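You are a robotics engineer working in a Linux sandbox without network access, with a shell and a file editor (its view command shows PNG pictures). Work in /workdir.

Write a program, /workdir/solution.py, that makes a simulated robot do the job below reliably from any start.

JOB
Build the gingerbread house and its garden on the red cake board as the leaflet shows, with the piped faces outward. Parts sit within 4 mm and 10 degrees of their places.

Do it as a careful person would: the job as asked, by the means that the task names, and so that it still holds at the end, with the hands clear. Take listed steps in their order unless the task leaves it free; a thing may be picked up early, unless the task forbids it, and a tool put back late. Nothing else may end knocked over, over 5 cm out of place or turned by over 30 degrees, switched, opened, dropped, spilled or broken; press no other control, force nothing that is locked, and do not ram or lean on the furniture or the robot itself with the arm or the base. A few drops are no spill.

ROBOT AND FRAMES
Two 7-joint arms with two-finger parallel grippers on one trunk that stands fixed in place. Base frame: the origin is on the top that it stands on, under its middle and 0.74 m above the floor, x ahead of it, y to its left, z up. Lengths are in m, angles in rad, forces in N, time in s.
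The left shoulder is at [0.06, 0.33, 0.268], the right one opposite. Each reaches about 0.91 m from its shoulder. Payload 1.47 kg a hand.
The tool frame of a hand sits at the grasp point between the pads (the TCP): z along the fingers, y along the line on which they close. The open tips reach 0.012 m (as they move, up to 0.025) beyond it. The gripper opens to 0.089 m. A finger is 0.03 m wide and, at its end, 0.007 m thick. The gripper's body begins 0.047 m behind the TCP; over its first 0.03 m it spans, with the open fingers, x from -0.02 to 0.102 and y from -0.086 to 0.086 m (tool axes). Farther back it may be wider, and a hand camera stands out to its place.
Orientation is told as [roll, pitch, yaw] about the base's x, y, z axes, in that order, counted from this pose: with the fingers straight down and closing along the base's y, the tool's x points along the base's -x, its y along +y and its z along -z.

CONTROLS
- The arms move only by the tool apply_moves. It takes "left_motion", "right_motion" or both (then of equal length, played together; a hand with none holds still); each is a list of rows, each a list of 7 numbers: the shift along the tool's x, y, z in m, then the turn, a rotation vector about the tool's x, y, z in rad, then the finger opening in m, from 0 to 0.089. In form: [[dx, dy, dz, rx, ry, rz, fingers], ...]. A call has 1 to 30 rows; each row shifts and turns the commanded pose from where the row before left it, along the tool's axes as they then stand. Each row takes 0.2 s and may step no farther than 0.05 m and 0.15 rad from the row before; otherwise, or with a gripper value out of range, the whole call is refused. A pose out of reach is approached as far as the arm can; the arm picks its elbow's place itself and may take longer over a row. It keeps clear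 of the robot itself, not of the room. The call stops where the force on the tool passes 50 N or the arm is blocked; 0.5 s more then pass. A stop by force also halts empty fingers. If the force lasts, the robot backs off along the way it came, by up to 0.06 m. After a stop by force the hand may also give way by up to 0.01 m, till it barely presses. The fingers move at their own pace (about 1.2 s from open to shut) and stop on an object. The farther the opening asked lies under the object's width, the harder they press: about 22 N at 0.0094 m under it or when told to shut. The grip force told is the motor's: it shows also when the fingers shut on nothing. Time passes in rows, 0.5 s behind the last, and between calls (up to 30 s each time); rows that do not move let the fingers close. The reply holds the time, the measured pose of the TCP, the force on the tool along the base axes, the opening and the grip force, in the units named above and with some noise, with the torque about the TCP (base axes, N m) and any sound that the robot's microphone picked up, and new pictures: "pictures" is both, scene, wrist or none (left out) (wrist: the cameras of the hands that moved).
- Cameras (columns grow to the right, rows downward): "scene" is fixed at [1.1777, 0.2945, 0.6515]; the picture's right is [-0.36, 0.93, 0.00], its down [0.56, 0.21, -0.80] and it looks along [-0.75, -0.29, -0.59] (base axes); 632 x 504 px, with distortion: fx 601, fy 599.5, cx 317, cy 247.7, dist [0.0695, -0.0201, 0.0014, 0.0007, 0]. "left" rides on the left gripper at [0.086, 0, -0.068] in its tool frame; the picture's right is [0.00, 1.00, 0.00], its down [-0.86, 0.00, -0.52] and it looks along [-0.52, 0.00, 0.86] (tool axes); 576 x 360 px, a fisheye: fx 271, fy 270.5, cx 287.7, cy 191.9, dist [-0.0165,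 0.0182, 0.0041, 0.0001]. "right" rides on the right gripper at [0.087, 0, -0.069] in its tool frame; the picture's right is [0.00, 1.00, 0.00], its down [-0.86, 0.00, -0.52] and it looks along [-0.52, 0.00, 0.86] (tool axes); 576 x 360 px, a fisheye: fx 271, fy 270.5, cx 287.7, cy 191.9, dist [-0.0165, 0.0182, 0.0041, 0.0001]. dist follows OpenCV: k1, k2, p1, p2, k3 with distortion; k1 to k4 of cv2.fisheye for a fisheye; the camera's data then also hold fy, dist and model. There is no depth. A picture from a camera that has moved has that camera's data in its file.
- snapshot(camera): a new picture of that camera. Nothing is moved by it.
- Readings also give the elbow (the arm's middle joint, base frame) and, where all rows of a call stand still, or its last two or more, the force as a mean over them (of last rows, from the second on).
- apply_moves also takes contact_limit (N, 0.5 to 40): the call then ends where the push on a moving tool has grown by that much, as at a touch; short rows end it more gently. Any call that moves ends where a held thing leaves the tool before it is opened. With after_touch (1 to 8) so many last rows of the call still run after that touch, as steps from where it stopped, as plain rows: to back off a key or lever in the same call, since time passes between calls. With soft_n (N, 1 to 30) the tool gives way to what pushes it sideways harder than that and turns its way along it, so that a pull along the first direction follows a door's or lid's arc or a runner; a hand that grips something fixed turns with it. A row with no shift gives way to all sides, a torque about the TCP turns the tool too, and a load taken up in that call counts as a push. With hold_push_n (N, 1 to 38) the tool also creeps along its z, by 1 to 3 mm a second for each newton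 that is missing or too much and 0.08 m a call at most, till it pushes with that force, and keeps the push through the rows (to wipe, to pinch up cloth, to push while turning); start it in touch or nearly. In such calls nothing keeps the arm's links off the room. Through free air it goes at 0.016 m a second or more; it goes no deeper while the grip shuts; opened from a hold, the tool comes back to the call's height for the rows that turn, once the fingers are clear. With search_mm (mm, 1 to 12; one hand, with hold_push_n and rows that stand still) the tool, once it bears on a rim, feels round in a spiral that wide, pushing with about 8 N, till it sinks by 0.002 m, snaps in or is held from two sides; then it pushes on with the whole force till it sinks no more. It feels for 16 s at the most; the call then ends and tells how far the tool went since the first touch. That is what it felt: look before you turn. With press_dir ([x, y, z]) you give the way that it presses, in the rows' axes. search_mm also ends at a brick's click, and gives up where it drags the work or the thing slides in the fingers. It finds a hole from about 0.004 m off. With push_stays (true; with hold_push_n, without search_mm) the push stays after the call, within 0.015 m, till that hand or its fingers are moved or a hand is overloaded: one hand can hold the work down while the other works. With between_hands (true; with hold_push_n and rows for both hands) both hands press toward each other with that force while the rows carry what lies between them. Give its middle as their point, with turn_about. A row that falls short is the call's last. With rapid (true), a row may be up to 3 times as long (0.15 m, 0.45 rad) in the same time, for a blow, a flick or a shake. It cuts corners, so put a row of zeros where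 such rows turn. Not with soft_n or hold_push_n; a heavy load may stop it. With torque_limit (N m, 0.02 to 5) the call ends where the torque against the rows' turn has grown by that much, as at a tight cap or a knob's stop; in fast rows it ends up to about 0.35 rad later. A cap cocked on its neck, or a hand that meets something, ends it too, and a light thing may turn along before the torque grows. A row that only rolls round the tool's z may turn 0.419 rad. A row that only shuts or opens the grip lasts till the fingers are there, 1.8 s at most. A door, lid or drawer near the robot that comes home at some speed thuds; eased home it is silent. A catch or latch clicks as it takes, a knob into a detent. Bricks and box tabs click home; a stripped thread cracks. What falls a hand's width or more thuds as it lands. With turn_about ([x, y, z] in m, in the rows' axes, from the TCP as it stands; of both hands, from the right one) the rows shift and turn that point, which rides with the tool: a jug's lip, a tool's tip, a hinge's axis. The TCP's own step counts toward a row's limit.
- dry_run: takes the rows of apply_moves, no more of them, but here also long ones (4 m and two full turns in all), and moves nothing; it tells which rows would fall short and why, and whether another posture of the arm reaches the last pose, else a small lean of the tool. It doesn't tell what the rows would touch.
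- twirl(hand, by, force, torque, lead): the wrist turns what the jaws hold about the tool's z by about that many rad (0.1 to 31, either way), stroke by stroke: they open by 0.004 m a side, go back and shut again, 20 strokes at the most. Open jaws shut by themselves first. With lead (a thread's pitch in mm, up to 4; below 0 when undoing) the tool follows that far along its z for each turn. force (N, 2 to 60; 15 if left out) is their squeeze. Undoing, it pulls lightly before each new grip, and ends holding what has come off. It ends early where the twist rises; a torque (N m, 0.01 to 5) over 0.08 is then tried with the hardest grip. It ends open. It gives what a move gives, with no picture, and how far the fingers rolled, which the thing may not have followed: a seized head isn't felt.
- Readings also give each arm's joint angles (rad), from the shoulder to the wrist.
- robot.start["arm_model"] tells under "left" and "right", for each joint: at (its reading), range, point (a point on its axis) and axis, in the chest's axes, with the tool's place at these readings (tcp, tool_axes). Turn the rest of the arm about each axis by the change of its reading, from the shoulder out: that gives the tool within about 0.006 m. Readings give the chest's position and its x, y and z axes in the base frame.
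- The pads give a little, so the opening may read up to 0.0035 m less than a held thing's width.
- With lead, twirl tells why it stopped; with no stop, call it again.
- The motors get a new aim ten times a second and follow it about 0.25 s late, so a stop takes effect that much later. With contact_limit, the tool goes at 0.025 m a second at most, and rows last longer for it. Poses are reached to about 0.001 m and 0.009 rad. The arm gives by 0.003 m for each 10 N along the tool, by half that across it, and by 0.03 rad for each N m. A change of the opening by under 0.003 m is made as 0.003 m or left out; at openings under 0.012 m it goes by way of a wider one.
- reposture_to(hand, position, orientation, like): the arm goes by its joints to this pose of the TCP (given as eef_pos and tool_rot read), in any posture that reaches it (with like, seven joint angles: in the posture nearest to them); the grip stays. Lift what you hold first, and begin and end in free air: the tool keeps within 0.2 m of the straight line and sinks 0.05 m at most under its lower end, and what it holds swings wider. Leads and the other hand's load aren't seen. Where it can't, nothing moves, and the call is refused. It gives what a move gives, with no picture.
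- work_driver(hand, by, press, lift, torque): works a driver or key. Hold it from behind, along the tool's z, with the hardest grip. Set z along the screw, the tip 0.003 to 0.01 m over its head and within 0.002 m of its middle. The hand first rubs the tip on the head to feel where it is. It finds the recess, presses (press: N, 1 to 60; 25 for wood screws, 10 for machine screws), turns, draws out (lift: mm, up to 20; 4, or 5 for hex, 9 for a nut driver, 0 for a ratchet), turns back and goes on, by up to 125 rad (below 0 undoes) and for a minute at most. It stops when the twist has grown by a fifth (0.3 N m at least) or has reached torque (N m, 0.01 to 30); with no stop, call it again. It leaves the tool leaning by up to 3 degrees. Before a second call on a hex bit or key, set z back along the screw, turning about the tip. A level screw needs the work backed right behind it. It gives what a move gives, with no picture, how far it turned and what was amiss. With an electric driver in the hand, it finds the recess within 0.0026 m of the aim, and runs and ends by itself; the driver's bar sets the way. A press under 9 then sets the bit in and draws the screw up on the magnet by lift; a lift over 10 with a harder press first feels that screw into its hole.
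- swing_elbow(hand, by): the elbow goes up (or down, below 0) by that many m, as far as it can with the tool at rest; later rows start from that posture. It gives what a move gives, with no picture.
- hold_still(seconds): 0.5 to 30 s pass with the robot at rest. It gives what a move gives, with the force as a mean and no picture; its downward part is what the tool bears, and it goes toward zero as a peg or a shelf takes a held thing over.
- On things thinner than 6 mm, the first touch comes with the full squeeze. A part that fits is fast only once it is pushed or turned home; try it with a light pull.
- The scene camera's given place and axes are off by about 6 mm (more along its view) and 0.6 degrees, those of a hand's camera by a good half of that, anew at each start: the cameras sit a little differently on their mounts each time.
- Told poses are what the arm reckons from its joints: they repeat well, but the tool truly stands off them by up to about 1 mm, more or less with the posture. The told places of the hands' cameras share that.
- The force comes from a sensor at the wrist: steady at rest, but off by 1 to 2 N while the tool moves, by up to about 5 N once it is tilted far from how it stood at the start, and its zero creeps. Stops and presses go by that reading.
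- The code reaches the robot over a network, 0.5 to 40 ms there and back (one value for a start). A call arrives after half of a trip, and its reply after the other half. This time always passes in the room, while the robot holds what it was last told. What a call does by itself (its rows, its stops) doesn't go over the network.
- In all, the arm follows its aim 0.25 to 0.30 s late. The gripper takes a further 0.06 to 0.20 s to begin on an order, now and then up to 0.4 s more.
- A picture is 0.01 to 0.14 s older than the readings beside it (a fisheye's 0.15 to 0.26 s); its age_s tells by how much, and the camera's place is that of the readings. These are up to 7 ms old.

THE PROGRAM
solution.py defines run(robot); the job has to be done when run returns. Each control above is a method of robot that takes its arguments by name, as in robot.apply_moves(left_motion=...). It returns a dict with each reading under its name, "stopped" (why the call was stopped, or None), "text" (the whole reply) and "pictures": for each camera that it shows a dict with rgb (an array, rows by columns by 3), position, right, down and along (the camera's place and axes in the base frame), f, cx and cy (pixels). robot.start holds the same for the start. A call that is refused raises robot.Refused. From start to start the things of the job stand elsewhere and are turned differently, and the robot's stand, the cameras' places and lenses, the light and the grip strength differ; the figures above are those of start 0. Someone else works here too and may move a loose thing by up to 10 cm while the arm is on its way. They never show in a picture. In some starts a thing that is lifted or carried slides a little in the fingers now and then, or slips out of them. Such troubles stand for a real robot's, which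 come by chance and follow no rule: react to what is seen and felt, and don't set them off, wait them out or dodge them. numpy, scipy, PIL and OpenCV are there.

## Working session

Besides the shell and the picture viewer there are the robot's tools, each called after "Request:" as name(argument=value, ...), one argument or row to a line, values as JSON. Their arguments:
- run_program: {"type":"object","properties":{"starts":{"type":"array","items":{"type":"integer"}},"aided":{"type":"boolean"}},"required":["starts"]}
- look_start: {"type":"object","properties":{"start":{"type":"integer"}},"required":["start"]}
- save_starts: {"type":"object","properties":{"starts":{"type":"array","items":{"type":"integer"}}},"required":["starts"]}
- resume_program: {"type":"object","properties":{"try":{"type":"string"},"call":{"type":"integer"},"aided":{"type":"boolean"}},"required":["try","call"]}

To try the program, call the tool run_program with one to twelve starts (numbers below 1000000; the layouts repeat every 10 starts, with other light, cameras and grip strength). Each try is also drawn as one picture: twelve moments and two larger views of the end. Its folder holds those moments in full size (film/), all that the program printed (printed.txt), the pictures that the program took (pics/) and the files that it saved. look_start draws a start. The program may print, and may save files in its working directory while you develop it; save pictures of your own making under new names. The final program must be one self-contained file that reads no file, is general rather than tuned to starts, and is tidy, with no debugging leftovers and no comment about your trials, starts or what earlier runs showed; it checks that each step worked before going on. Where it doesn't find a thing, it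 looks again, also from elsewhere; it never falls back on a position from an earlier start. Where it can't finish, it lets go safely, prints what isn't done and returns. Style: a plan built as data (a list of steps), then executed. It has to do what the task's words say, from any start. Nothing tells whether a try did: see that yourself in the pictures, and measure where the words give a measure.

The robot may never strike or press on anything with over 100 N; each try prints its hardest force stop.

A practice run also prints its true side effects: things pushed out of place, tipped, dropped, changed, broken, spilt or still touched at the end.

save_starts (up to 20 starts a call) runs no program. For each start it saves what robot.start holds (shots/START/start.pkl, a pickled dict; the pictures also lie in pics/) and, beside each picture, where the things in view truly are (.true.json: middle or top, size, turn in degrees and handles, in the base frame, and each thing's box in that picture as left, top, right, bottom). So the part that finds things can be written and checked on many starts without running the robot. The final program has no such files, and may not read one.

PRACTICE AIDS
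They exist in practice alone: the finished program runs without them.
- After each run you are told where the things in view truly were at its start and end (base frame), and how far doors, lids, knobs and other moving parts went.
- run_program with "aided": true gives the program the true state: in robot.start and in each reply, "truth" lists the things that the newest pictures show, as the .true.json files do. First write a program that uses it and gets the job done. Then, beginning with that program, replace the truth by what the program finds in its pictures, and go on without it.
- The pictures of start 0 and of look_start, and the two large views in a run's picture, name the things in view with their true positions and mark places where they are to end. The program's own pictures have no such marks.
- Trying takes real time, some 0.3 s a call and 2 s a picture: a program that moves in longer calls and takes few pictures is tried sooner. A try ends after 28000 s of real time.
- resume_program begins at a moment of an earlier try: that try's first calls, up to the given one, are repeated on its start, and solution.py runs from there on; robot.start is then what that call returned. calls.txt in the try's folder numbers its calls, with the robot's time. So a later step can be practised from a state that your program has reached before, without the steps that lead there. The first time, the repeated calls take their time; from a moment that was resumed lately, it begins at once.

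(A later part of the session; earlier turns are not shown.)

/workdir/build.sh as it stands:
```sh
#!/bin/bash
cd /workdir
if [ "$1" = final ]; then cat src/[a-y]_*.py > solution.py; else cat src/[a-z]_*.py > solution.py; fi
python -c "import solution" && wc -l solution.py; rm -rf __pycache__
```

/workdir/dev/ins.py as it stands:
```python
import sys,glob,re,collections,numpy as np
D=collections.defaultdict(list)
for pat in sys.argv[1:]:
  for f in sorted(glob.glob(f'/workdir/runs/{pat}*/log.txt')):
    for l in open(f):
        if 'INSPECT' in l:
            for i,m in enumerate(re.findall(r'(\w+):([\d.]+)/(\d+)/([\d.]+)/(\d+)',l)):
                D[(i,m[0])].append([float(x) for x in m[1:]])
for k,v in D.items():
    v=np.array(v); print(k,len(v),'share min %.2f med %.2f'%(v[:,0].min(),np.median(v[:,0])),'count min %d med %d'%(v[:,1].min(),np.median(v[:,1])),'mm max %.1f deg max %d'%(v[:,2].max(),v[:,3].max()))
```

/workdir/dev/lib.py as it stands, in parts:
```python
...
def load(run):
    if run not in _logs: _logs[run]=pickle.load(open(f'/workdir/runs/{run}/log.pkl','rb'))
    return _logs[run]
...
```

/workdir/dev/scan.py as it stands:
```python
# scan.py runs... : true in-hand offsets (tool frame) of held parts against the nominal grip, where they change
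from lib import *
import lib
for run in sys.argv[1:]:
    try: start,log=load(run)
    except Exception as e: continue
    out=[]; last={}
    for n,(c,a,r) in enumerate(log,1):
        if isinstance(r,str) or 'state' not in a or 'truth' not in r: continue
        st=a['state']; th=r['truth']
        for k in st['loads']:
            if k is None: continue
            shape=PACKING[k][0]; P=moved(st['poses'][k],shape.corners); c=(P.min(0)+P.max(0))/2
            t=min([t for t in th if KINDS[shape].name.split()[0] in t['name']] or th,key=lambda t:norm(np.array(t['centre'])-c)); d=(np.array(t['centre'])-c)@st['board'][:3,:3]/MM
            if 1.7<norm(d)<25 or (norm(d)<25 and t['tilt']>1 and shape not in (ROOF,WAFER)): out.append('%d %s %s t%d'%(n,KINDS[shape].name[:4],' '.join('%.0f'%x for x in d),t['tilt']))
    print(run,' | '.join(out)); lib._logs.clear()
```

Request:
run_program(
  starts=[34,37,27,43],
  aided=true,
)

```text
start 34: the program ran to its end; ended at 1169 s after 1123 calls; force stops 0; side effects: wg tree0 broken; wg cross0 broken; wg tree1 broken; wg cross1 broken; picture: runs/020_start34/film.png
truly, at the start (base frame, m): red cake board middle [0.462, 0.085, 0.02], turned 45.0 degrees; gingerbread gable middle [0.222, -0.007, 0.058], turned 45.0 degrees; gingerbread gable middle [0.553, 0.326, 0.058], turned 45.0 degrees; gingerbread roof panel middle [0.268, -0.053, 0.043], turned 45.0 degrees; gingerbread roof panel middle [0.599, 0.28, 0.043], turned 45.0 degrees; gingerbread side panel middle [0.335, -0.077, 0.036], turned 45.0 degrees; gingerbread side panel middle [0.624, 0.213, 0.036], turned 45.0 degrees; chocolate door middle [0.193, -0.127, 0.033], turned 45.0 degrees; forked tree biscuit middle [0.264, -0.148,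 0.043], turned 45.0 degrees; pointed tree biscuit middle [0.317, -0.187, 0.052], turned 45.0 degrees; gingerbread fence middle [0.384, -0.12, 0.026], turned 45.0 degrees; forked tree biscuit middle [0.695, 0.284, 0.043], turned 45.0 degrees; pointed tree biscuit middle [0.734, 0.231, 0.052], turned 45.0 degrees; gingerbread fence middle [0.667, 0.164, 0.026], turned 45.0 degrees; wafer roll middle [0.579, -0.031, 0.019], turned -45.0 degrees; yellow fruit drop middle [0.437, -0.159, 0.021], turned 45.0 degrees
truly, at the end (base frame, m): red cake board middle [0.462, 0.085, 0.02], turned 45.0 degrees; gingerbread gable middle [0.222, -0.007, 0.058], turned 45.0 degrees; gingerbread gable middle [0.553, 0.326, 0.058], turned 45.0 degrees; gingerbread roof panel middle [0.268, -0.053, 0.043], turned 45.0 degrees; gingerbread roof panel middle [0.599, 0.28, 0.043], turned 45.0 degrees; gingerbread side panel middle [0.335, -0.077, 0.036], turned 45.0 degrees; gingerbread side panel middle [0.624, 0.213, 0.036], turned 45.0 degrees; chocolate door middle [0.193, -0.127, 0.033], turned 45.0 degrees; forked tree biscuit middle [25.597, 42.073, -60.707], turned 45.0 degrees; pointed tree biscuit middle [0.316, -0.188, 0.052], turned 44.0 degrees; gingerbread fence middle [0.384, -0.12, 0.026], turned 45.0 degrees; forked tree biscuit middle [27.718, 44.195, -60.707], turned 45.0 degrees; pointed tree biscuit middle [28.426, 44.901, -60.698], turned 46.0 degrees; gingerbread fence middle [0.667, 0.164, 0.026], turned 45.0 degrees; wafer roll middle [0.578, -0.031, 0.019], turned -45.0 degrees; yellow fruit drop middle [0.437, -0.159, 0.021], turned 45.0 degrees
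real 1285 cpu 15

start 37: the program ran to its end; ended at 1257 s after 1176 calls; force stops 0; side effects: wg tree0 broken; wg cross0 broken; wg tree1 broken; wg cross1 broken; picture: runs/020_start37/film.png
truly, at the start (base frame, m): red cake board middle [0.391, 0.023, 0.02], turned 43.0 degrees; gingerbread gable middle [0.148, -0.06, 0.058], turned 43.0 degrees; gingerbread gable middle [0.491, 0.26, 0.058], turned 43.0 degrees; gingerbread roof panel middle [0.192, -0.108, 0.043], turned 43.0 degrees; gingerbread roof panel middle [0.536, 0.213, 0.043], turned 43.0 degrees; gingerbread side panel middle [0.259, -0.135, 0.036], turned 43.0 degrees; gingerbread side panel middle [0.558, 0.145, 0.036], turned 43.0 degrees; chocolate door middle [0.115, -0.179, 0.033], turned 43.0 degrees; forked tree biscuit middle [0.185, -0.203, 0.043], turned 43.0 degrees; pointed tree biscuit middle [0.237, -0.244, 0.052], turned 43.0 degrees; gingerbread fence middle [0.307, -0.179, 0.026], turned 43.0 degrees; forked tree biscuit middle [0.631, 0.213, 0.043], turned 43.0 degrees; pointed tree biscuit middle [0.668, 0.159, 0.052], turned 43.0 degrees; gingerbread fence middle [0.599, 0.094, 0.026], turned 43.0 degrees; wafer roll middle [0.504, -0.097, 0.019], turned -47.0 degrees; yellow fruit drop middle [0.358, -0.22, 0.021], turned 43.0 degrees
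truly, at the end (base frame, m): red cake board middle [0.391, 0.023, 0.02], turned 43.0 degrees; gingerbread gable middle [0.148, -0.06, 0.058], turned 43.0 degrees; gingerbread gable middle [0.491, 0.26, 0.058], turned 43.0 degrees; gingerbread roof panel middle [0.192, -0.108, 0.043], turned 43.0 degrees; gingerbread roof panel middle [0.536, 0.213, 0.043], turned 43.0 degrees; gingerbread side panel middle [0.259, -0.135, 0.036], turned 43.0 degrees; gingerbread side panel middle [0.558, 0.145, 0.036], turned 43.0 degrees; chocolate door middle [0.115, -0.179, 0.033], turned 43.0 degrees; forked tree biscuit middle [25.597, 42.073, -60.707], turned 42.0 degrees; pointed tree biscuit middle [0.237, -0.244, 0.052], turned 42.0 degrees; gingerbread fence middle [0.307, -0.179, 0.026], turned 43.0 degrees; forked tree biscuit middle [27.719, 44.194, -60.707], turned 42.0 degrees; pointed tree biscuit middle [28.426, 44.901, -60.698], turned 44.0 degrees; gingerbread fence middle [0.599, 0.094, 0.026], turned 43.0 degrees; wafer roll middle [0.504, -0.097, 0.019], turned -47.0 degrees; yellow fruit drop middle [0.358, -0.22, 0.021], turned 43.0 degrees
real 1389 cpu 16

start 27: the program ran to its end; ended at 716 s after 634 calls; force stops 0; side effects: wg tree0 broken; wg cross0 broken; wg tree1 broken; wg cross1 broken; picture: runs/020_start27/film.png
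truly, at the start (base frame, m): red cake board middle [0.391, 0.023, 0.02], turned 43.0 degrees; gingerbread gable middle [0.148, -0.06, 0.058], turned 43.0 degrees; gingerbread gable middle [0.491, 0.26, 0.058], turned 43.0 degrees; gingerbread roof panel middle [0.192, -0.108, 0.043], turned 43.0 degrees; gingerbread roof panel middle [0.536, 0.213, 0.043], turned 43.0 degrees; gingerbread side panel middle [0.259, -0.135, 0.036], turned 43.0 degrees; gingerbread side panel middle [0.558, 0.145, 0.036], turned 43.0 degrees; chocolate door middle [0.115, -0.179, 0.033], turned 43.0 degrees; forked tree biscuit middle [0.185, -0.203, 0.043], turned 43.0 degrees; pointed tree biscuit middle [0.237, -0.244, 0.052], turned 43.0 degrees; gingerbread fence middle [0.307, -0.179, 0.026], turned 43.0 degrees; forked tree biscuit middle [0.631, 0.213, 0.043], turned 43.0 degrees; pointed tree biscuit middle [0.668, 0.159, 0.052], turned 43.0 degrees; gingerbread fence middle [0.599, 0.094, 0.026], turned 43.0 degrees; wafer roll middle [0.504, -0.097, 0.019], turned -47.0 degrees; yellow fruit drop middle [0.358, -0.22, 0.021], turned 43.0 degrees
truly, at the end (base frame, m): red cake board middle [0.391, 0.023, 0.02], turned 43.0 degrees; gingerbread gable middle [0.148, -0.06, 0.058], turned 43.0 degrees; gingerbread gable middle [0.491, 0.26, 0.058], turned 43.0 degrees; gingerbread roof panel middle [0.192, -0.108, 0.043], turned 43.0 degrees; gingerbread roof panel middle [0.536, 0.213, 0.043], turned 43.0 degrees; gingerbread side panel middle [0.259, -0.135, 0.036], turned 43.0 degrees; gingerbread side panel middle [0.558, 0.145, 0.036], turned 43.0 degrees; chocolate door middle [0.115, -0.179, 0.033], turned 43.0 degrees; forked tree biscuit middle [25.597,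 42.073, -60.707], turned 42.0 degrees; pointed tree biscuit middle [0.238, -0.244, 0.052], turned 43.0 degrees; gingerbread fence middle [0.307, -0.179, 0.026], turned 43.0 degrees; forked tree biscuit middle [27.718, 44.194, -60.707], turned 44.0 degrees; pointed tree biscuit middle [28.425, 44.902, -60.698], turned 42.0 degrees; gingerbread fence middle [0.599, 0.094, 0.026], turned 43.0 degrees; wafer roll middle [0.504, -0.097, 0.019], turned -47.0 degrees; yellow fruit drop middle [0.358, -0.22, 0.021], turned 43.0 degrees
real 835 cpu 15

start 43: the program ran to its end; ended at 1198 s after 1178 calls; force stops 0; side effects: wg tree0 broken; wg cross0 broken; wg tree1 broken; wg cross1 broken; picture: runs/020_start43/film.png
truly, at the start (base frame, m): red cake board middle [0.42, 0.032, 0.02], turned 44.0 degrees; gingerbread gable middle [0.179, -0.057, 0.058], turned 44.0 degrees; gingerbread gable middle [0.515, 0.271, 0.058], turned 44.0 degrees; gingerbread roof panel middle [0.224, -0.103, 0.043], turned 44.0 degrees; gingerbread roof panel middle [0.561, 0.225, 0.043], turned 44.0 degrees; gingerbread side panel middle [0.291, -0.129, 0.036], turned 44.0 degrees; gingerbread side panel middle [0.584, 0.157, 0.036], turned 44.0 degrees; chocolate door middle [0.149, -0.177, 0.033], turned 44.0 degrees; forked tree biscuit middle [0.219, -0.199, 0.043], turned 44.0 degrees; pointed tree biscuit middle [0.272, -0.238, 0.052], turned 44.0 degrees; gingerbread fence middle [0.34, -0.172, 0.026], turned 44.0 degrees; forked tree biscuit middle [0.656, 0.227, 0.043], turned 44.0 degrees; pointed tree biscuit middle [0.694, 0.173, 0.052], turned 44.0 degrees; gingerbread fence middle [0.626, 0.107, 0.026], turned 44.0 degrees; wafer roll middle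 [0.535, -0.086, 0.019], turned -46.0 degrees; yellow fruit drop middle [0.392, -0.212, 0.021], turned 44.0 degrees
truly, at the end (base frame, m): red cake board middle [0.42, 0.032, 0.02], turned 44.0 degrees; gingerbread gable middle [0.179, -0.057, 0.058], turned 44.0 degrees; gingerbread gable middle [0.515, 0.271, 0.058], turned 44.0 degrees; gingerbread roof panel middle [0.224, -0.103, 0.043], turned 44.0 degrees; gingerbread roof panel middle [0.561, 0.225, 0.043], turned 44.0 degrees; gingerbread side panel middle [0.291, -0.129, 0.036], turned 44.0 degrees; gingerbread side panel middle [0.584, 0.157, 0.036], turned 44.0 degrees; chocolate door middle [0.149, -0.177, 0.033], turned 44.0 degrees; forked tree biscuit middle [25.597, 42.073, -60.707], turned 44.0 degrees; pointed tree biscuit middle [0.271, -0.239, 0.052], turned 44.0 degrees; gingerbread fence middle [0.34, -0.172, 0.026], turned 44.0 degrees; forked tree biscuit middle [27.718, 44.195, -60.707], turned 45.0 degrees; pointed tree biscuit middle [28.425, 44.902, -60.698], turned 45.0 degrees; gingerbread fence middle [0.626, 0.107, 0.026], turned 44.0 degrees; wafer roll middle [0.535, -0.086, 0.019], turned -46.0 degrees; yellow fruit drop middle [0.392, -0.212, 0.021], turned 44.0 degrees
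real 1303 cpu 16
```

```bash
cd /workdir && cat > dev/r5.py <<'E'
import pickle,glob,collections,numpy as np,sys
for f in sorted(glob.glob(f'/workdir/runs/{sys.argv[1]}*/res.pkl')):
    res=pickle.load(open(f,'rb')); print(f[-10:-8])
    for ask in sorted({r[2] for r in res},reverse=True):
        R=[r for r in res if r[2]==ask]; F=np.array([r[6] for r in R])
        print('  ',ask,len(R),'F',np.percentile(F[F<13],(0,10,50,90,100)).round(1) if (F<13).any() else '','jumps',['%s:%.1f/%.1f>%.0fN %.1fs%s'%(r[0].split()[1][0],r[3],r[4],r[6],r[7],'!' if r[8] else '') for r in R if r[6]>=13 or r[8]])
E
python dev/r5.py 020
```

```text
27
   6.5 35 F [0.5 2.  2.9 3.5 7.5] jumps ['f:12.8/12.5>8N 2.8s!']
   6.2 90 F [2.  2.6 3.  3.5 4. ] jumps []
   5.9 61 F [2.1 2.7 3.  3.4 3.8] jumps ['p:13.9/14.0>22N 1.3s!']
   5.6 31 F [3.  3.2 4.5 5.9 6. ] jumps ['f:13.0/12.7>24N 1.0s', 'f:12.1/11.5>25N 1.2s', 'f:11.3/10.7>24N 1.0s', 'f:13.1/12.7>24N 1.0s', 'f:12.0/11.5>24N 1.0s', 'f:13.1/12.7>24N 1.1s', 'f:11.3/10.7>24N 1.0s', 'f:12.3/12.0>24N 1.2s', 'f:11.5/11.5>24N 1.0s', 'f:13.9/13.5>24N 1.2s', 'p:13.9/13.5>23N 1.2s!']
   4.4 1 F  jumps ['f:13.7/14.0>14N 1.7s!']
34
   6.5 40 F [1.5 2.3 2.9 3.2 3.8] jumps []
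   6.2 120 F [2.  2.6 3.1 3.4 3.8] jumps []
   5.9 120 F [2.4 2.6 3.  3.3 3.6] jumps []
   5.6 119 F [2.1 2.7 3.1 3.4 7.1] jumps ['f:12.7/12.7>7N 1.9s!']
   4.4 7 F [ 7.4  7.5  8.3 10.6 11.4] jumps ['f:11.5/11.5>11N 1.8s!', 'p:13.0/12.4>23N 1.0s!', 'p:13.8/13.7>23N 1.2s!']
37
   6.5 40 F [0.1 2.5 3.2 3.5 3.9] jumps []
   6.2 120 F [2.4 2.8 3.2 3.6 4.1] jumps []
   5.9 120 F [2.4 2.7 3.1 3.5 4. ] jumps []
   5.6 120 F [2.1 2.7 3.1 3.5 3.9] jumps []
   4.4 27 F [ 0.   0.   4.   9.2 12.8] jumps ['f:11.1/10.5>24N 1.1s', 'f:11.8/11.2>25N 1.2s', 'f:11.1/11.2>23N 1.0s', 'p:12.8/12.3>23N 1.3s!', 'f:12.7/12.3>13N 1.7s!', 'p:11.4/11.5>24N 1.0s!']
43
   6.5 40 F [0.1 2.3 3.  3.5 4.2] jumps []
   6.2 120 F [2.3 2.7 3.1 3.5 4. ] jumps []
   5.9 120 F [2.4 2.8 3.1 3.5 4. ] jumps []
   5.6 120 F [2.4 2.8 3.1 3.5 4. ] jumps []
   4.4 28 F [ 0.   0.   0.1  9.2 10.8] jumps ['f:12.4/12.5>11N 1.7s!', 'p:11.0/10.5>23N 0.9s!', 'f:11.1/10.5>24N 1.1s', 'p:11.1/10.5>24N 1.3s!']
```

```bash
cd /workdir && python - <<'E'
import pickle,glob
for f in sorted(glob.glob('/workdir/runs/020*/res.pkl')):
    res=pickle.load(open(f,'rb')); print(f[-10:-8])
    for name in dict.fromkeys(r[0] for r in res):
        R=[r for r in res if r[0]==name]; print('  ',name,R[0][1],len(R),' '.join('%.1f/%.1f/%.1f'%(r[5],r[6],r[7]) for r in R[:8]))
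E
n=$(grep crash runs/020_start27/log.txt | sed 's/^\[ *\([0-9]*\).*/\1/'); echo $n; for k in $n; do ./lr 020_start27 $((k-6)) $k; echo; done
```

```text
27
   right forked tree left 101 7.3/0.5/1.0 7.3/0.9/1.2 6.7/2.1/1.2 6.7/2.7/1.0 6.7/3.1/0.9 6.7/2.8/1.0 6.7/2.7/1.0 6.7/2.9/1.0
   right pointed tree left 41 7.3/1.1/1.0 7.3/3.1/1.0 7.3/2.9/1.2 7.3/3.2/0.9 7.3/2.3/1.0 7.3/3.1/1.0 7.3/3.1/1.0 7.3/2.7/1.0
   left forked tree left 5 7.3/3.9/1.2 7.3/2.8/0.9 7.3/2.4/1.0 7.5/3.0/1.0 8.8/7.5/2.8
   left pointed tree left 71 7.3/1.9/1.0 7.3/2.9/1.0 7.3/2.9/1.0 7.3/3.2/0.9 7.3/3.6/1.4 7.3/3.4/1.0 7.3/2.7/1.0 7.3/3.2/1.0
34
   right forked tree left 103 7.2/1.5/0.9 6.7/2.1/0.9 7.2/1.9/0.9 6.7/2.8/0.9 7.2/3.6/0.9 6.7/3.5/1.0 6.7/2.5/1.2 6.7/3.2/1.1
   right pointed tree left 102 7.2/2.5/0.9 7.2/2.8/1.3 7.2/2.9/0.9 7.2/2.9/0.9 7.2/2.7/0.9 7.2/2.4/0.9 7.2/3.2/1.0 7.2/2.3/1.1
   left forked tree left 99 6.7/2.7/1.0 7.2/2.8/1.2 6.7/3.1/0.9 6.7/2.9/1.2 7.2/3.1/0.9 6.7/3.8/0.9 6.7/2.8/1.2 6.7/3.1/1.2
   left pointed tree left 102 7.2/1.8/1.0 7.2/2.9/1.2 7.2/3.3/1.0 7.2/2.9/1.2 7.2/2.9/1.0 7.2/2.3/1.0 7.2/2.8/1.0 7.2/2.8/1.0
37
   right forked tree left 120 7.3/0.1/0.9 7.3/1.5/1.0 7.3/2.2/1.0 7.3/3.2/1.0 7.3/3.4/1.0 7.3/3.1/1.0 6.6/3.4/1.2 6.6/2.5/0.9
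   right pointed tree left 102 7.3/3.0/1.0 7.3/3.0/1.0 7.3/3.3/1.0 7.3/3.2/1.2 7.3/3.6/0.9 7.3/3.3/0.9 7.3/3.1/1.2 7.3/3.7/1.2
   left forked tree left 103 7.3/2.2/1.0 7.3/2.7/1.0 7.3/2.8/1.0 6.6/2.7/1.2 6.6/3.2/1.2 6.6/3.9/1.0 6.6/3.1/0.9 6.6/3.2/1.0
   left pointed tree left 102 7.3/2.7/1.0 6.6/3.3/1.0 7.3/2.9/1.2 7.3/3.5/1.0 7.3/3.4/0.9 7.3/3.2/1.0 7.3/3.2/1.0 7.3/3.5/1.0
43
   right forked tree left 104 7.0/0.1/0.9 7.0/0.8/0.9 7.0/2.7/0.9 6.6/3.2/0.9 7.0/2.7/0.9 6.6/2.8/1.1 6.6/3.5/0.9 6.6/2.7/1.1
   right pointed tree left 102 7.0/3.3/1.2 7.0/3.1/0.9 7.0/1.7/1.4 7.0/3.2/0.9 7.0/3.3/0.9 7.0/3.0/1.0 7.0/3.1/1.1 7.0/3.5/0.9
   left forked tree left 120 7.0/2.3/1.4 7.0/3.3/0.9 7.0/3.5/0.9 6.6/3.1/0.9 6.6/4.2/1.1 6.6/3.3/0.9 6.6/3.2/0.9 7.0/2.9/1.1
   left pointed tree left 102 7.0/2.1/0.9 7.0/2.6/1.0 7.0/3.2/0.9 7.0/3.0/1.0 7.0/2.7/0.9 7.0/3.0/0.9 7.0/2.6/1.0 7.0/3.6/0.9
298 414 437 631
292 l 1 [304.3 -24.1 65.2] F [-0.9 0.2 -0.4] w 11.5 0.0 
293 l 1 [304.4 -24.2 65.2] F [-0.8 -0.2 -0.4] w 7.3 3.8 
294 l 1 [304.4 -24.2 65.2] F [-0.9 0.2 -0.4] w 14.0 0.1 
295 l 1 [304.4 -24.1 65.2] F [-0.9 0.2 -0.3] w 14.0 0.0 
296 l 1 [304.4 -24.1 65.1] F [-0.9 0.2 -0.4] w 18.7 0.1 
297 l 1 [304.4 -24.1 65.1] F [-0.9 0.1 -0.4] w 14.0 0.0 
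298 l 1 [304.5 -24.1 64.6] F [-1.1 0.2 -0.6] w 7.5 13.8 {'heard': 'crash'}

408 l 1 [294.9 -89.1 102.] F [-0.6 0.3 -0.5] w 10.7 0.2 
409 l 1 [294.9 -89.1 102.] F [-0.8 0. -0.5] w 7.3 3.1 
410 l 1 [294.9 -89.1 102.] F [-0.6 0. -0.5] w 14.0 0.1 
411 l 1 [294.8 -89.2 102.] F [-0.6 0. -0.6] w 14.0 0.1 
412 l 1 [294.8 -89.2 101.9] F [-0.7 0.1 -0.6] w 18.7 0.0 
413 l 1 [294.8 -89.2 101.9] F [-0.7 0.1 -0.7] w 14.0 0.1 
414 l 1 [294.7 -89.2 101.8] F [-0.6 0. -0.6] w 6.5 21.7 {'heard': 'crash'}

431 l 1 [-304.7 -24.2 65.1] F [-1. -2.4 -0.1] w 7.3 2.8 
432 l 1 [-304.9 -22.9 64.7] F [-1. 0.1 -0.2] w 12.0 0.1 
433 l 1 [-304.6 -23.9 64.6] F [-0.8 -2.3 -0.3] w 7.3 2.4 
434 l 1 [-304.8 -22.9 65.] F [-0.9 0.1 -0.4] w 13.2 0.0 
435 l 1 [-304.7 -23.3 65.2] F [-0.8 -2.3 -0.2] w 7.5 3.0 
436 l 1 [-304.8 -23.3 65.] F [-1. -0. -0.4] w 12.5 0.0 
437 l 1 [-304.8 -23.7 65.6] F [-0.9 0.2 -0.4] w 8.8 7.5 {'heard': 'crash'}

625 l 1 [-295.4 -87.6 102.6] F [-1.4 0.4 -0.8] w 11.5 0.0 
626 l 1 [-295.4 -87.6 102.6] F [-1.4 0.3 -0.7] w 6.7 3.7 
627 l 1 [-295.4 -87.6 102.6] F [-1.3 0.2 -0.8] w 13.5 0.0 
628 l 1 [-295.4 -87.6 102.6] F [-1.3 0.2 -0.8] w 13.5 0.0 
629 l 1 [-295.4 -87.6 102.5] F [-1.4 0.2 -0.8] w 18.7 0.0 
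630 l 1 [-295.4 -87.6 102.5] F [-1.5 0.3 -0.8] w 13.5 0.0 
631 l 1 [-295.4 -87.6 102.5] F [-1.5 0.3 -0.7] w 6.7 23.0 {'heard': 'crash'}
```

```bash
cd /workdir && W=150 ./lr 018_start34 184 187 | grep -v fit; echo; W=150 ./lr 018_start35 373 392 | grep -v -E "fit|repos"; echo;  W=150 ./lr 018_start36 38 44 | grep -v fit; cd dev; python scan.py $(ls ../runs | grep 018) | sed 's/| [0-9]* \(wafe\|roof\) -\?[012] -\?[012] -\?[012] t[0-9]* //g; s/[0-9]* [a-z]* -\?[012] -\?[012] -\?[012] t[012] *|\?//g; s/  */ /g'
```

```text
184 l 1 [-235.2 43.1 86.3] F [0.2 -0.1 0.5] w 6.7 9.7 
185 l 1 [-235.2 43.1 86.3] F [0.2 -0.1 0.5] w 6.7 10.2 
186 l 3 [-235.6 42.6 101.2] F [0.1 0.3 0.7] w 2.4 0.1 stopped in row 3 (left hand): the held thing left the tool; the commanded pose is now the measur
186 HITCH in pick the part did not come along
187 l 1 [-235.6 42.6 101.1] F [0.1 0.2 0.7] w 10.3 0.1 

373 l 6 c3 [178.5 -155.1 45.1] F [0.3 0. 0.8] w 33.7 0.1 
374 l 1 [178.5 -155. 44.9] F [0.1 0.2 0.8] w 18.1 3.5 
375 l 1 [178.5 -155. 44.9] F [0.1 0.2 0.7] w 18.1 3.5 
376 l 3 [178.6 -154.5 58.9] F [0.3 0.4 0.5] w 18.1 3.4 
377 l 14 [69.8 -94.5 131.4] F [0.5 0.5 0.7] w 16.3 0.0 stopped in row 11 (left hand): the held thing left the tool; the commanded pose is now the meas
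377 HITCH in put the hand was held up on its way
378 l 1 [69.8 -94.4 131.5] F [0.1 0.2 0.8] w 24.4 0.0 
379 l 1 [69.8 -94.4 131.5] F [0.3 0.2 1.] w 24.4 0.0 
380 l 7 [53. -103.7 167.1] F [0.3 0.3 0.8] w 24.4 0.0 
381 l 9 [250.6 50.5 169.6] F [0.8 0. 0.] w 88.8 0.1 
382 r 1 [-985.8 -379.3 199.7] F [-0.6 0.3 0.8] w 88.4 0.1 
383 r 1 [-985.8 -379.3 199.7] F [-0.6 0.2 0.7] w 88.4 0.1 
384 r 7 [-985.3 -379.6 239.3] F [-0.4 0.1 0.4] w 88.4 0.0 
385 r 30 [-203.5 -221.8 153.6] F [-0.6 -0. 0.6] w 88.4 0.0 
386 r 1 [-189. -195.6 150.] F [0.1 0.4 0.6] w 88.4 0.1 
387 STEP back right drop
388 BOARD [0.9 -0.63 0. -0. -0. 3.44] (np.float64(0.8987951807228916), 1245)
388 locate 0.6 s 0.8484848484848485 [110.8 -108. 22.2 0.2 0.7 -42.4]
389 l 11 [110.8 -107.9 124.5] F [0.6 0.4 0.3] w 88.8 0.0 
390 locate 0.7 s 0.9117647058823529 [110.9 -107.8 22. -0.2 -0. -1.2]
390 FOUND purple drop [110.9 -107.8 22. -0.2 -0. -1.2]
391 l 11 [249.7 50.2 169.5] F [0.3 -0.1 -0.] w 88.8 0.0 
392 move right [-0. -6.5 34.6 -119.3 -119.3 -15.7] [0. 0. 0. 0. 0. 0.]

38 r 1 [-235.2 105. 100.] F [0.1 -0. 0.7] w 6.9 11.4 
39 r 1 [-235.2 105. 100.] F [0.1 -0. 0.6] w 6.9 11.7 
40 r 3 [-235.5 105. 113.7] F [0.1 0.3 -0.1] w 6.3 14.0 
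41 r 18 [0.1 -0.4 195.7] F [0.2 0.1 -0.4] w 6.3 15.0 
43 r 14 c3 [0.4 0.4 131.2] F [0.1 0.3 0.3] w 6.3 14.3 TOUCH row 14 
43 HITCH in put the hand met something on its way down
44 r 16 [-235.3 105.5 188.9] F [0.1 -0. 0.1] w 6.3 14.5 
018_start30 208 fork 0 -1 3 t2 | 
018_start31 133 door -0 -1 0 t3
018_start32 164 roof -0 -2 1 t43 | 166 roof -0 -1 1 t43
018_start33 128 door -0 0 -3 t1 | 132 door -0 0 -3 t1 | 137 door -0 0 -3 t1 | 252 fork -1 -1 3 t1 | 336 fenc -0 -1 -3 t0 | 338 fenc 0 -1 -3 t0 | 340 fenc -1 0 -3 t0
018_start34 102 side 1 -0 -4 t0 | 104 side 1 -1 -5 t0 | 129 door 0 -3 0 t4 | 1 | 150 door -0 1 2 t3 | 211 roof 2 -0 1 t43
018_start35 45 gabl -4 -1 6 t7 | 102 side -1 1 -6 t2 | 104 side -1 1 -7 t2
018_start36 42 gabl 0 0 -14 t0 | 80 gabl 2 1 3 t2 | 136 side -1 0 -5 t1 | 138 side -1 0 -5 t1 | 
018_start37 59 gabl -0 -0 -7 t0 | 61 gabl -0 -0 -7 t0 | 179 roof -2 1 -3 t43 | 181 roof -3 0 -3 t43
018_start38 191 wafe 1 6 2 t90 | 266 fork -0 -0 3 t3 | 360 fenc 0 -3 1 t5
018_start39 39 gabl 1 0 -14 t0 | 41 gabl 0 -0 -15 t0 | 58 gabl -0 -0 -4 t1 | 60 gabl 0 0 -4 t1 | 159 roof -3 -3 -2 t43 | 161 roof -3 -3 -2 t43 | 333 fenc 0 0 -3 t1 | 335 fenc 1 1 -4 t0
018_start40 
018_start43 
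```

```bash
cd /workdir && grep -h AMISS runs/018*/log.txt | cut -c1-140; python dev/ins.py 018_start3[0123589] 018_start43; grep -o "doo:[^ ]*" runs/018_start43/log.txt | tr '\n' ' '; grep -m4 locate runs/018_start43/log.txt; cat dev/show.py
```

```text
[134  277.5] AMISS door 0.7654320987654321 81 [-0.7 -2.4 -1.4  8.8 -0.5  4.4]
[290  552.6] AMISS right forked tree 0.0 179 [ 0. -0.  0. -0.  0.  0.]
[348  686.0] AMISS right pointed tree 0.13488372093023257 215 [-1.6  1.9  1.8  0.5  2.4  1.5]
[265  529.4] AMISS right forked tree 0.13333333333333333 150 [-0.4  1.2 -1.2 -1.1  0.1 -0.9]
[197  384.2] AMISS wafer roll on the ridge 0.6588235294117647 85 [ 4.9 -0.6  0.1 -0.1 -0.2 -1.1]
[267  512.4] AMISS left pointed tree 0.3974358974358974 78 [-2.  -2.7 -2.5  2.1 -5.   1.7]
[425  783.2] AMISS door 0.7538461538461538 65 [ 1.9  3.4 -1.2  0.3 -1.3  0.3]
(0, 'gab') 145 share min 0.73 med 0.83 count min 103 med 109 mm max 1.4 deg max 2
(1, 'gab') 137 share min 0.47 med 0.77 count min 62 med 81 mm max 3.3 deg max 7
(2, 'sid') 129 share min 0.00 med 0.96 count min 0 med 5 mm max 3.5 deg max 4
(3, 'sid') 121 share min 0.59 med 0.79 count min 48 med 73 mm max 1.7 deg max 4
(4, 'doo') 113 share min 0.58 med 0.80 count min 63 med 85 mm max 4.1 deg max 5
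(5, 'roo') 105 share min 0.89 med 0.95 count min 611 med 683 mm max 2.2 deg max 1
(6, 'roo') 97 share min 0.49 med 0.82 count min 40 med 79 mm max 3.3 deg max 5
(7, 'waf') 89 share min 0.66 med 0.81 count min 79 med 84 mm max 4.9 deg max 1
(8, 'for') 80 share min 0.75 med 0.90 count min 59 med 68 mm max 1.3 deg max 3
(9, 'for') 72 share min 0.62 med 0.85 count min 8 med 51 mm max 1.7 deg max 4
(10, 'poi') 64 share min 0.80 med 0.92 count min 77 med 91 mm max 1.5 deg max 5
(11, 'poi') 56 share min 0.67 med 0.86 count min 180 med 215 mm max 1.8 deg max 3
(12, 'fen') 48 share min 0.79 med 0.88 count min 147 med 155 mm max 1.4 deg max 2
(13, 'fen') 40 share min 0.67 med 0.85 count min 93 med 97 mm max 1.1 deg max 3
(14, 'yel') 32 share min 0.76 med 0.83 count min 69 med 69 mm max 1.6 deg max 2
(15, 'pur') 24 share min 0.80 med 0.85 count min 69 med 71 mm max 1.5 deg max 1
(16, 'pur') 16 share min 0.76 med 0.81 count min 72 med 75 mm max 1.1 deg max 2
(17, 'yel') 8 share min 0.66 med 0.81 count min 65 med 67 mm max 1.3 deg max 1
doo:0.66/65/3.2/2 doo:0.61/64/1.6/3 doo:0.69/64/1.8/2 doo:0.67/64/2.0/2 doo:0.66/65/2.1/2 doo:0.63/65/2.0/2 doo:0.68/65/1.8/2 doo:0.62/64/1.7/2 doo:0.68/65/2.0/2 doo:0.58/64/2.1/2 doo:0.70/63/2.2/2 doo:0.69/64/2.6/2 doo:0.63/65/2.0/2 doo:0.75/65/4.1/1 [426  785.7]    locate 2.4 s 0.4957983193277311 [ -55.8  -65.2   23.     1.4   -0.9 -100.6]
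[428  792.5]    locate 2.1 s 0.40425531914893614 [ 81.3 -58.5  28.1  71.9  64.   66.8]
[430  797.2]    locate 1.7 s 0.42857142857142855 [-56.3 -65.1  23.8   4.3   2.3 -93.4]
[432  801.0]    locate 2.0 s 0.391304347826087 [ 79.1 -58.4  27.7  73.9  63.8  64.3]
# show.py run:call[:part index] ... : refit as look_in_hand / look_at does and draw the marks
from lib import *
import lib
ims=[]; N=int(os.environ.get('N',400)); out='/workdir/v/a.png'
if os.path.exists(out): os.remove(out)
for arg in sys.argv[1:]:
    run,n,*k=arg.split(':'); b=restore(run,int(n)); F=[]; f0=lib.fit
    def spy(v,*a):
        r=f0(v,*a); F[:]=[v,r]; return r
    lib.fit=spy
    if k: part=b.parts[int(k[0])]; b.look_at(part)
    else:
        arm=[a for a in b.arms if a.load][0]; part=arm.load; h=arm.hold
        try: b.look_in_hand(arm)
        except Hitch as e: print(e)
        print('hold change',six(arm.hold@inv(h)))
    lib.fit=f0
    print(six(inv(b.board.pose)@part.pose),['%.2f/%d'%agreement([m for m in F[1] if m.view is v],part) for v in F[0]])
    ims+=[around(v,[m for m in F[1] if m.body is part],part.centre,part.shape.radius/MM*1.25+8,N) for v in F[0]]
sheet(ims,3)
```

```bash
cd /workdir; ./build.sh; wc -l src/*.py; cat src/a_geometry.py src/b_kit.py
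```

```text
1435 solution.py
  164 src/a_geometry.py
  113 src/b_kit.py
  317 src/c_vision.py
  254 src/d_arms.py
  104 src/e_plan.py
  396 src/f_builder.py
   87 src/z_debug.py
 1435 total
"""Builds the gingerbread house and its garden on the cake board, in the leaflet's order.

Every thing is modelled as convex pieces. The same models are fitted to the pictures to find
where things are, and checked against the hands to choose grasps and paths.
"""
from contextlib import suppress
from dataclasses import dataclass
from functools import lru_cache
from itertools import product

import cv2
import numpy as np
from scipy.ndimage import map_coordinates
from scipy.spatial import ConvexHull
from scipy.spatial.distance import cdist
from scipy.spatial.transform import Rotation

MM = 0.001
DEG = np.pi / 180
inv = np.linalg.inv
norm = np.linalg.norm


# ---------------------------------------------------------------- poses and solids

def pose(rotation=np.eye(3), position=(0, 0, 0)):
    matrix = np.eye(4)
    matrix[:3, :3] = rotation
    matrix[:3, 3] = position
    return matrix


def shift(x=0.0, y=0.0, z=0.0):
    """A translation, given in millimetres."""
    return pose(position=np.array([x, y, z]) * MM)


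def turn(axis, degrees):
    return twist(np.r_[0, 0, 0, np.eye(3)["xyz".index(axis)] * degrees * DEG])


def twist(vector):
    """The pose with this translation and rotation vector."""
    return pose(cv2.Rodrigues(np.array(vector[3:6], float))[0], vector[:3])


def rotvec(matrix):
    return Rotation.from_matrix(matrix[:3, :3]).as_rotvec()


def moved(matrix, points):
    return np.asarray(points) @ matrix[:3, :3].T + matrix[:3, 3]


def unit(vectors):
    return vectors / (norm(vectors, axis=-1, keepdims=True) + 1e-12)


def about(point, matrix):
    """The same motion, carried out about the given point."""
    return pose(position=point) @ matrix @ pose(position=-np.asarray(point))


def box(xs, ys, zs):
    return np.array(list(product(xs, ys, zs)), float)


def along_segment(a, b, spacing):
    count = max(1, int(round(norm(b - a) / spacing)))
    return a + np.outer((np.arange(count) + 0.5) / count, b - a)


class Shape:
    """A solid of convex pieces (corner lists in mm), with lines of piping on it."""

    def __init__(self, colour, pieces, piping=(), spacing=3.0):
        self.colour = colour
        self.pieces = pieces = [np.array(piece, float) * MM for piece in pieces]
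        self.corners = np.vstack(pieces)
        self.low, self.high = self.corners.min(0), self.corners.max(0)
        self.centre = (self.low + self.high) / 2
        self.radius = norm(self.corners - self.centre, axis=1).max()
        self.middles = np.array([(p.min(0) + p.max(0)) / 2 for p in pieces])
        self.radii = np.array([norm(p - m, axis=1).max() for p, m in zip(pieces, self.middles)])
        faces, edges = [], []
        for piece in pieces:
            hull = ConvexHull(piece)
            faces.append(np.unique(hull.equations.round(7), axis=0))
            for face, neighbours in enumerate(hull.neighbors):
                for corner, other in enumerate(neighbours):
                    normals = hull.equations[[face, other], :3]
                    if other > face and normals[0] @ normals[1] < 0.9999:
                        a, b = piece[np.delete(hull.simplices[face], corner)]
                        edges += [(p, unit(b - a), *normals) for p in along_segment(a, b, spacing * MM)]
        most = max(map(len, faces))
        self.planes = np.array([np.resize(planes, (most, 4)) for planes in faces])
        self.edges = np.array(edges)  # point, tangent and the two faces' normals
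        self.points = np.vstack([self.corners, self.edges[:, 0]])
        strokes = [(a, b) for line in piping for a, b in zip(line[:-1] * MM, line[1:] * MM)]
        self.piping = np.array([(p, unit(b - a)) for a, b in strokes
                                for p in along_segment(a, b, 4 * MM)]).reshape(-1, 2, 3)

    def cast(self, origin, rays):
        """How far each unit ray goes until it meets the solid."""
        depth = np.full(len(rays), np.inf)
        offsets = self.middles - origin
        ray, piece = np.nonzero((offsets ** 2).sum(1) - (rays @ offsets.T) ** 2 < self.radii ** 2)
        slope = np.einsum("pkj,pj->pk", self.planes[piece, :, :3], rays[ray]) + 1e-15
        reach = -(self.planes @ np.r_[origin, 1])[piece] / slope
        enter = np.where(slope < 0, reach, -np.inf).max(1)
        hit = (enter > 0) & (enter < np.where(slope > 0, reach, np.inf).min(1))
        np.minimum.at(depth, ray[hit], enter[hit])
        return depth

    def distance(self, points, limit):
        """Each point's distance from the solid (negative inside), up to the limit."""
        result = np.full(len(points), limit)
        near = np.nonzero(((points > self.low - limit) & (points < self.high + limit)).all(1))[0]
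        point, piece = np.nonzero(norm(points[near, None] - self.middles, axis=2) < self.radii + limit)
        planes = self.planes[piece]
        height = np.einsum("pkj,pj->pk", planes[..., :3], points[near[point]]) + planes[..., 3]
        np.minimum.at(result, near[point], height.max(1))
        return result


@dataclass(eq=False)
class Body:
    """A shape at a pose in the base frame."""
    shape: Shape
    pose: np.ndarray

    @property
    def centre(self):
        return moved(self.pose, self.shape.centre)

    @property
    def points(self):
        return moved(self.pose, self.shape.points)


def gap(body, others, limit=0.01):
    """The least distance between a body and the others, up to the limit."""
    least = limit
    for other in others:
        if norm(body.centre - other.centre) < body.shape.radius + other.shape.radius + limit:
            relative = inv(other.pose) @ body.pose
            least = min(least, other.shape.distance(moved(relative, body.shape.points), limit).min(),
                        body.shape.distance(moved(inv(relative), other.shape.points), limit).min())
    return least


def cast(bodies, origin, rays):
    """The index of the body that each ray meets first (-1 for none), and how far off."""
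    depth, index = np.full(len(rays), np.inf), np.full(len(rays), -1)
    for number, body in enumerate(bodies):
        offset = body.centre - origin
        near = np.nonzero(offset @ offset - (rays @ offset) ** 2 < body.shape.radius ** 2)[0]
        if len(near):
            reach = body.shape.cast(moved(inv(body.pose), origin), rays[near] @ body.pose[:3, :3])
            closer = reach < depth[near]
            depth[near[closer]], index[near[closer]] = reach[closer], number
    return index, depth


# ---------------------------------------------------------------- the kit (millimetres)
# Board frame: origin on the table under the board's middle, x along it, y toward its back.
# Part frame: origin in the middle of the foot, x along a biscuit, its piped face toward -y.

TRAY_TOP, BOARD_TOP, HALF_THICK, ROOF_PITCH = 10, 22, 3.5, 35
MIDDLE = 42.4  # y of the house's middle; its front gable stands at y = 0


def mirrored(points):
    return [(-x, z) for x, z in points]


def pair(points):
    return [points, mirrored(points)]


def symmetric(half):
    return half + mirrored(half)[::-1]


def arc(z, radius, start, stop):
    return [(radius * np.cos(a), z + radius * np.sin(a)) for a in np.arange(start, stop + 1, 30) * DEG]


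def window(left, right, low, high):
    return [(left, low), (right, low), (right, high), (left, high), (left, low)]


def biscuit(colour, outlines, lines, piped_faces=(-1,)):
    pieces = [[(x, y, z) for x, z in outline for y in (-HALF_THICK, HALF_THICK)] for outline in outlines]
    piping = [np.array([(x, face * (HALF_THICK + 0.4), z) for x, z in line])
              for line in lines for face in piped_faces]
    return Shape(colour, pieces, piping)


def lathed(profile):
    return [(r * np.cos(a), r * np.sin(a), z) for r, z in profile for a in np.arange(0, 360, 20) * DEG]


def bead(x, y, length, heading=0, floor=BOARD_TOP):
    section = symmetric([(3, 0), (3, 5.5), (1.2, 8)])
    corners = [(end, across, z) for across, z in section for end in (-length / 2, length / 2)]
    return moved(turn("z", heading), corners) + (x, y, floor)


def slot(x, y, length, heading=0, floor=BOARD_TOP):
    dx, dy, _ = moved(turn("z", heading), (0, 6.9, 0))
    return [bead(x + side * dx, y + side * dy, length, heading, floor) for side in (-1, 1)]


def ring(x, y):
    section = [(13.7 + 3 * np.cos(a), 0, 2.4 + 3 * np.sin(a)) for a in np.arange(-45, 226, 45) * DEG]
    return [np.vstack([moved(turn("z", a + step), section) for step in (0, 22.5)]) + (x, y, BOARD_TOP)
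            for a in np.arange(0, 360, 22.5)]


def icing_guides():
    pieces = [bead(0, 6.9, 80), bead(0, -15, 24), *slot(0, 2 * MIDDLE, 64)]
    for side in (-1, 1):
        pieces += [bead(side * 31.2, -6.9, 17.6), *slot(side * 46.5, MIDDLE, 48, 90), *slot(side * 90, -85, 48),
                   *slot(side * 82, MIDDLE, 16), *slot(side * 118, MIDDLE, 16),
                   *ring(side * 27, -48.2), *ring(side * 27, -88.2)]
        stops = [(53.4, 0), (53.4, 2 * MIDDLE), (18.4, -10), (68.6, MIDDLE), (131.4, MIDDLE),
                 (56.6, -85), (123.4, -85)]
        pieces += [bead(side * x, y, 10, 90) for x, y in stops]
    return Shape("white", pieces, spacing=5)


def tree(outlines):
    chevrons = [[(7, 20), (14.5, 15), (22, 17)], [(7, 34), (12, 29), (17, 31)], [(7, 48.5), (9.7, 44), (12, 46)]]
    return biscuit("green", outlines, [line for chevron in chevrons for line in pair(chevron)], (-1, 1))


GABLE = biscuit("ginger",
                [symmetric([(50, 0), (50, 60), (0, 95)]),
                 *pair([(50, 43), (60.2, 44.6), (57.3, 54.9), (50, 60)]),
                 *pair([(60.2, 44.6), (68.4, 57), (61.9, 61.4), (57.3, 54.9)])],
                [arc(66, 10, 0, 360), *pair(window(25, 41, 20, 40))])
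SIDE = biscuit("ginger", [window(-38, 38, 0, 52)],
               pair(window(8, 28, 16, 38)) + pair([(18, 18), (18, 36)]) + pair([(10, 27), (26, 27)]))
ROOF = biscuit("ginger", [window(-57.5, 57.5, 0, 66)],
               [[(-50 + 6.25 * k, z + sign * 9 * (k % 2 == 0)) for k in range(17)]
                for z in (15, 33, 51) for sign in (-1, 1)])
DOOR = biscuit("chocolate", [[(-15, 0), (15, 0)] + arc(31, 15, 0, 180)],
               [[(11, 4)] + arc(31, 11, 0, 180) + [(-11, 4)]])
POSTS = (-22.5, -7.5, 7.5, 22.5)
FENCE = biscuit("ginger", [[(x - 7.5, 0), (x + 7.5, 0), (x + 7.5, 26.5), (x, 33.5), (x - 7.5, 26.5)] for x in POSTS],
                [[(-27, 19), (27, 19)]] + [[(x, 11), (x, 28)] for x in POSTS], (-1, 1))
FORKED_TREE = tree([window(-4, 4, 0, 40), *pair([(4, 0), (28, 0), (28, 8), (8.8, 66), (5.5, 66), (4, 63)])])
POINTED_TREE = tree([symmetric([(4, 40.5), (4, 76.8), (1.5, 84)]),
                     *pair([(5.5, 0), (28, 0), (28, 8), (4, 76.8), (4, 3)])])
WAFER = Shape("wafer", [[(z, x, y + 9) for x, y, z in lathed([(9, -55), (9, 55)])]], spacing=5)
YELLOW_DROP, PURPLE_DROP = (Shape(colour, [lathed([(10, 0), (9.7, 14), (6, 21.5)])])
                            for colour in ("yellow", "purple"))
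BOARD = Shape("red", [box((-140, 140), (-110, 110), (TRAY_TOP, BOARD_TOP))], spacing=8)
GUIDES = icing_guides()
TRAY = Shape("teal", [box((-386, 386), (-186, 149), (0, TRAY_TOP))], spacing=25)
TABLE = Shape("grey", [box((-480, 520), (-290, 300), (-30, 0))], spacing=100)
LEAFLET = Shape("grey", [[(x, y, z) for x in (-280, 300) for y, z in ((165, 0), (400, 0), (400, 290), (300, 290))]],
                spacing=30)

# How the kit is packed on its tray: shape, x, y and the length of its rack.
PACKING = [(DOOR, -340, 40, 22), (WAFER, 0, -165, 0),
           (PURPLE_DROP, -250, -155, 0), (YELLOW_DROP, -190, -155, 0),
           (PURPLE_DROP, 190, -155, 0), (YELLOW_DROP, 250, -155, 0)]
PACKING += [(shape, side * x, y, rack) for side in (-1, 1) for shape, x, y, rack in (
    (GABLE, 235, 105, 80), (ROOF, 235, 40, 80), (SIDE, 205, -25, 54),
    (FORKED_TREE, 305, -25, 42), (POINTED_TREE, 295, -90, 42), (FENCE, 200, -90, 42))]
RACKS = Shape("teal", [piece for _, x, y, rack in PACKING if rack for piece in slot(x, y, rack, floor=TRAY_TOP)],
              spacing=10)
GROUND = (TABLE, TRAY, RACKS, BOARD, GUIDES)
```

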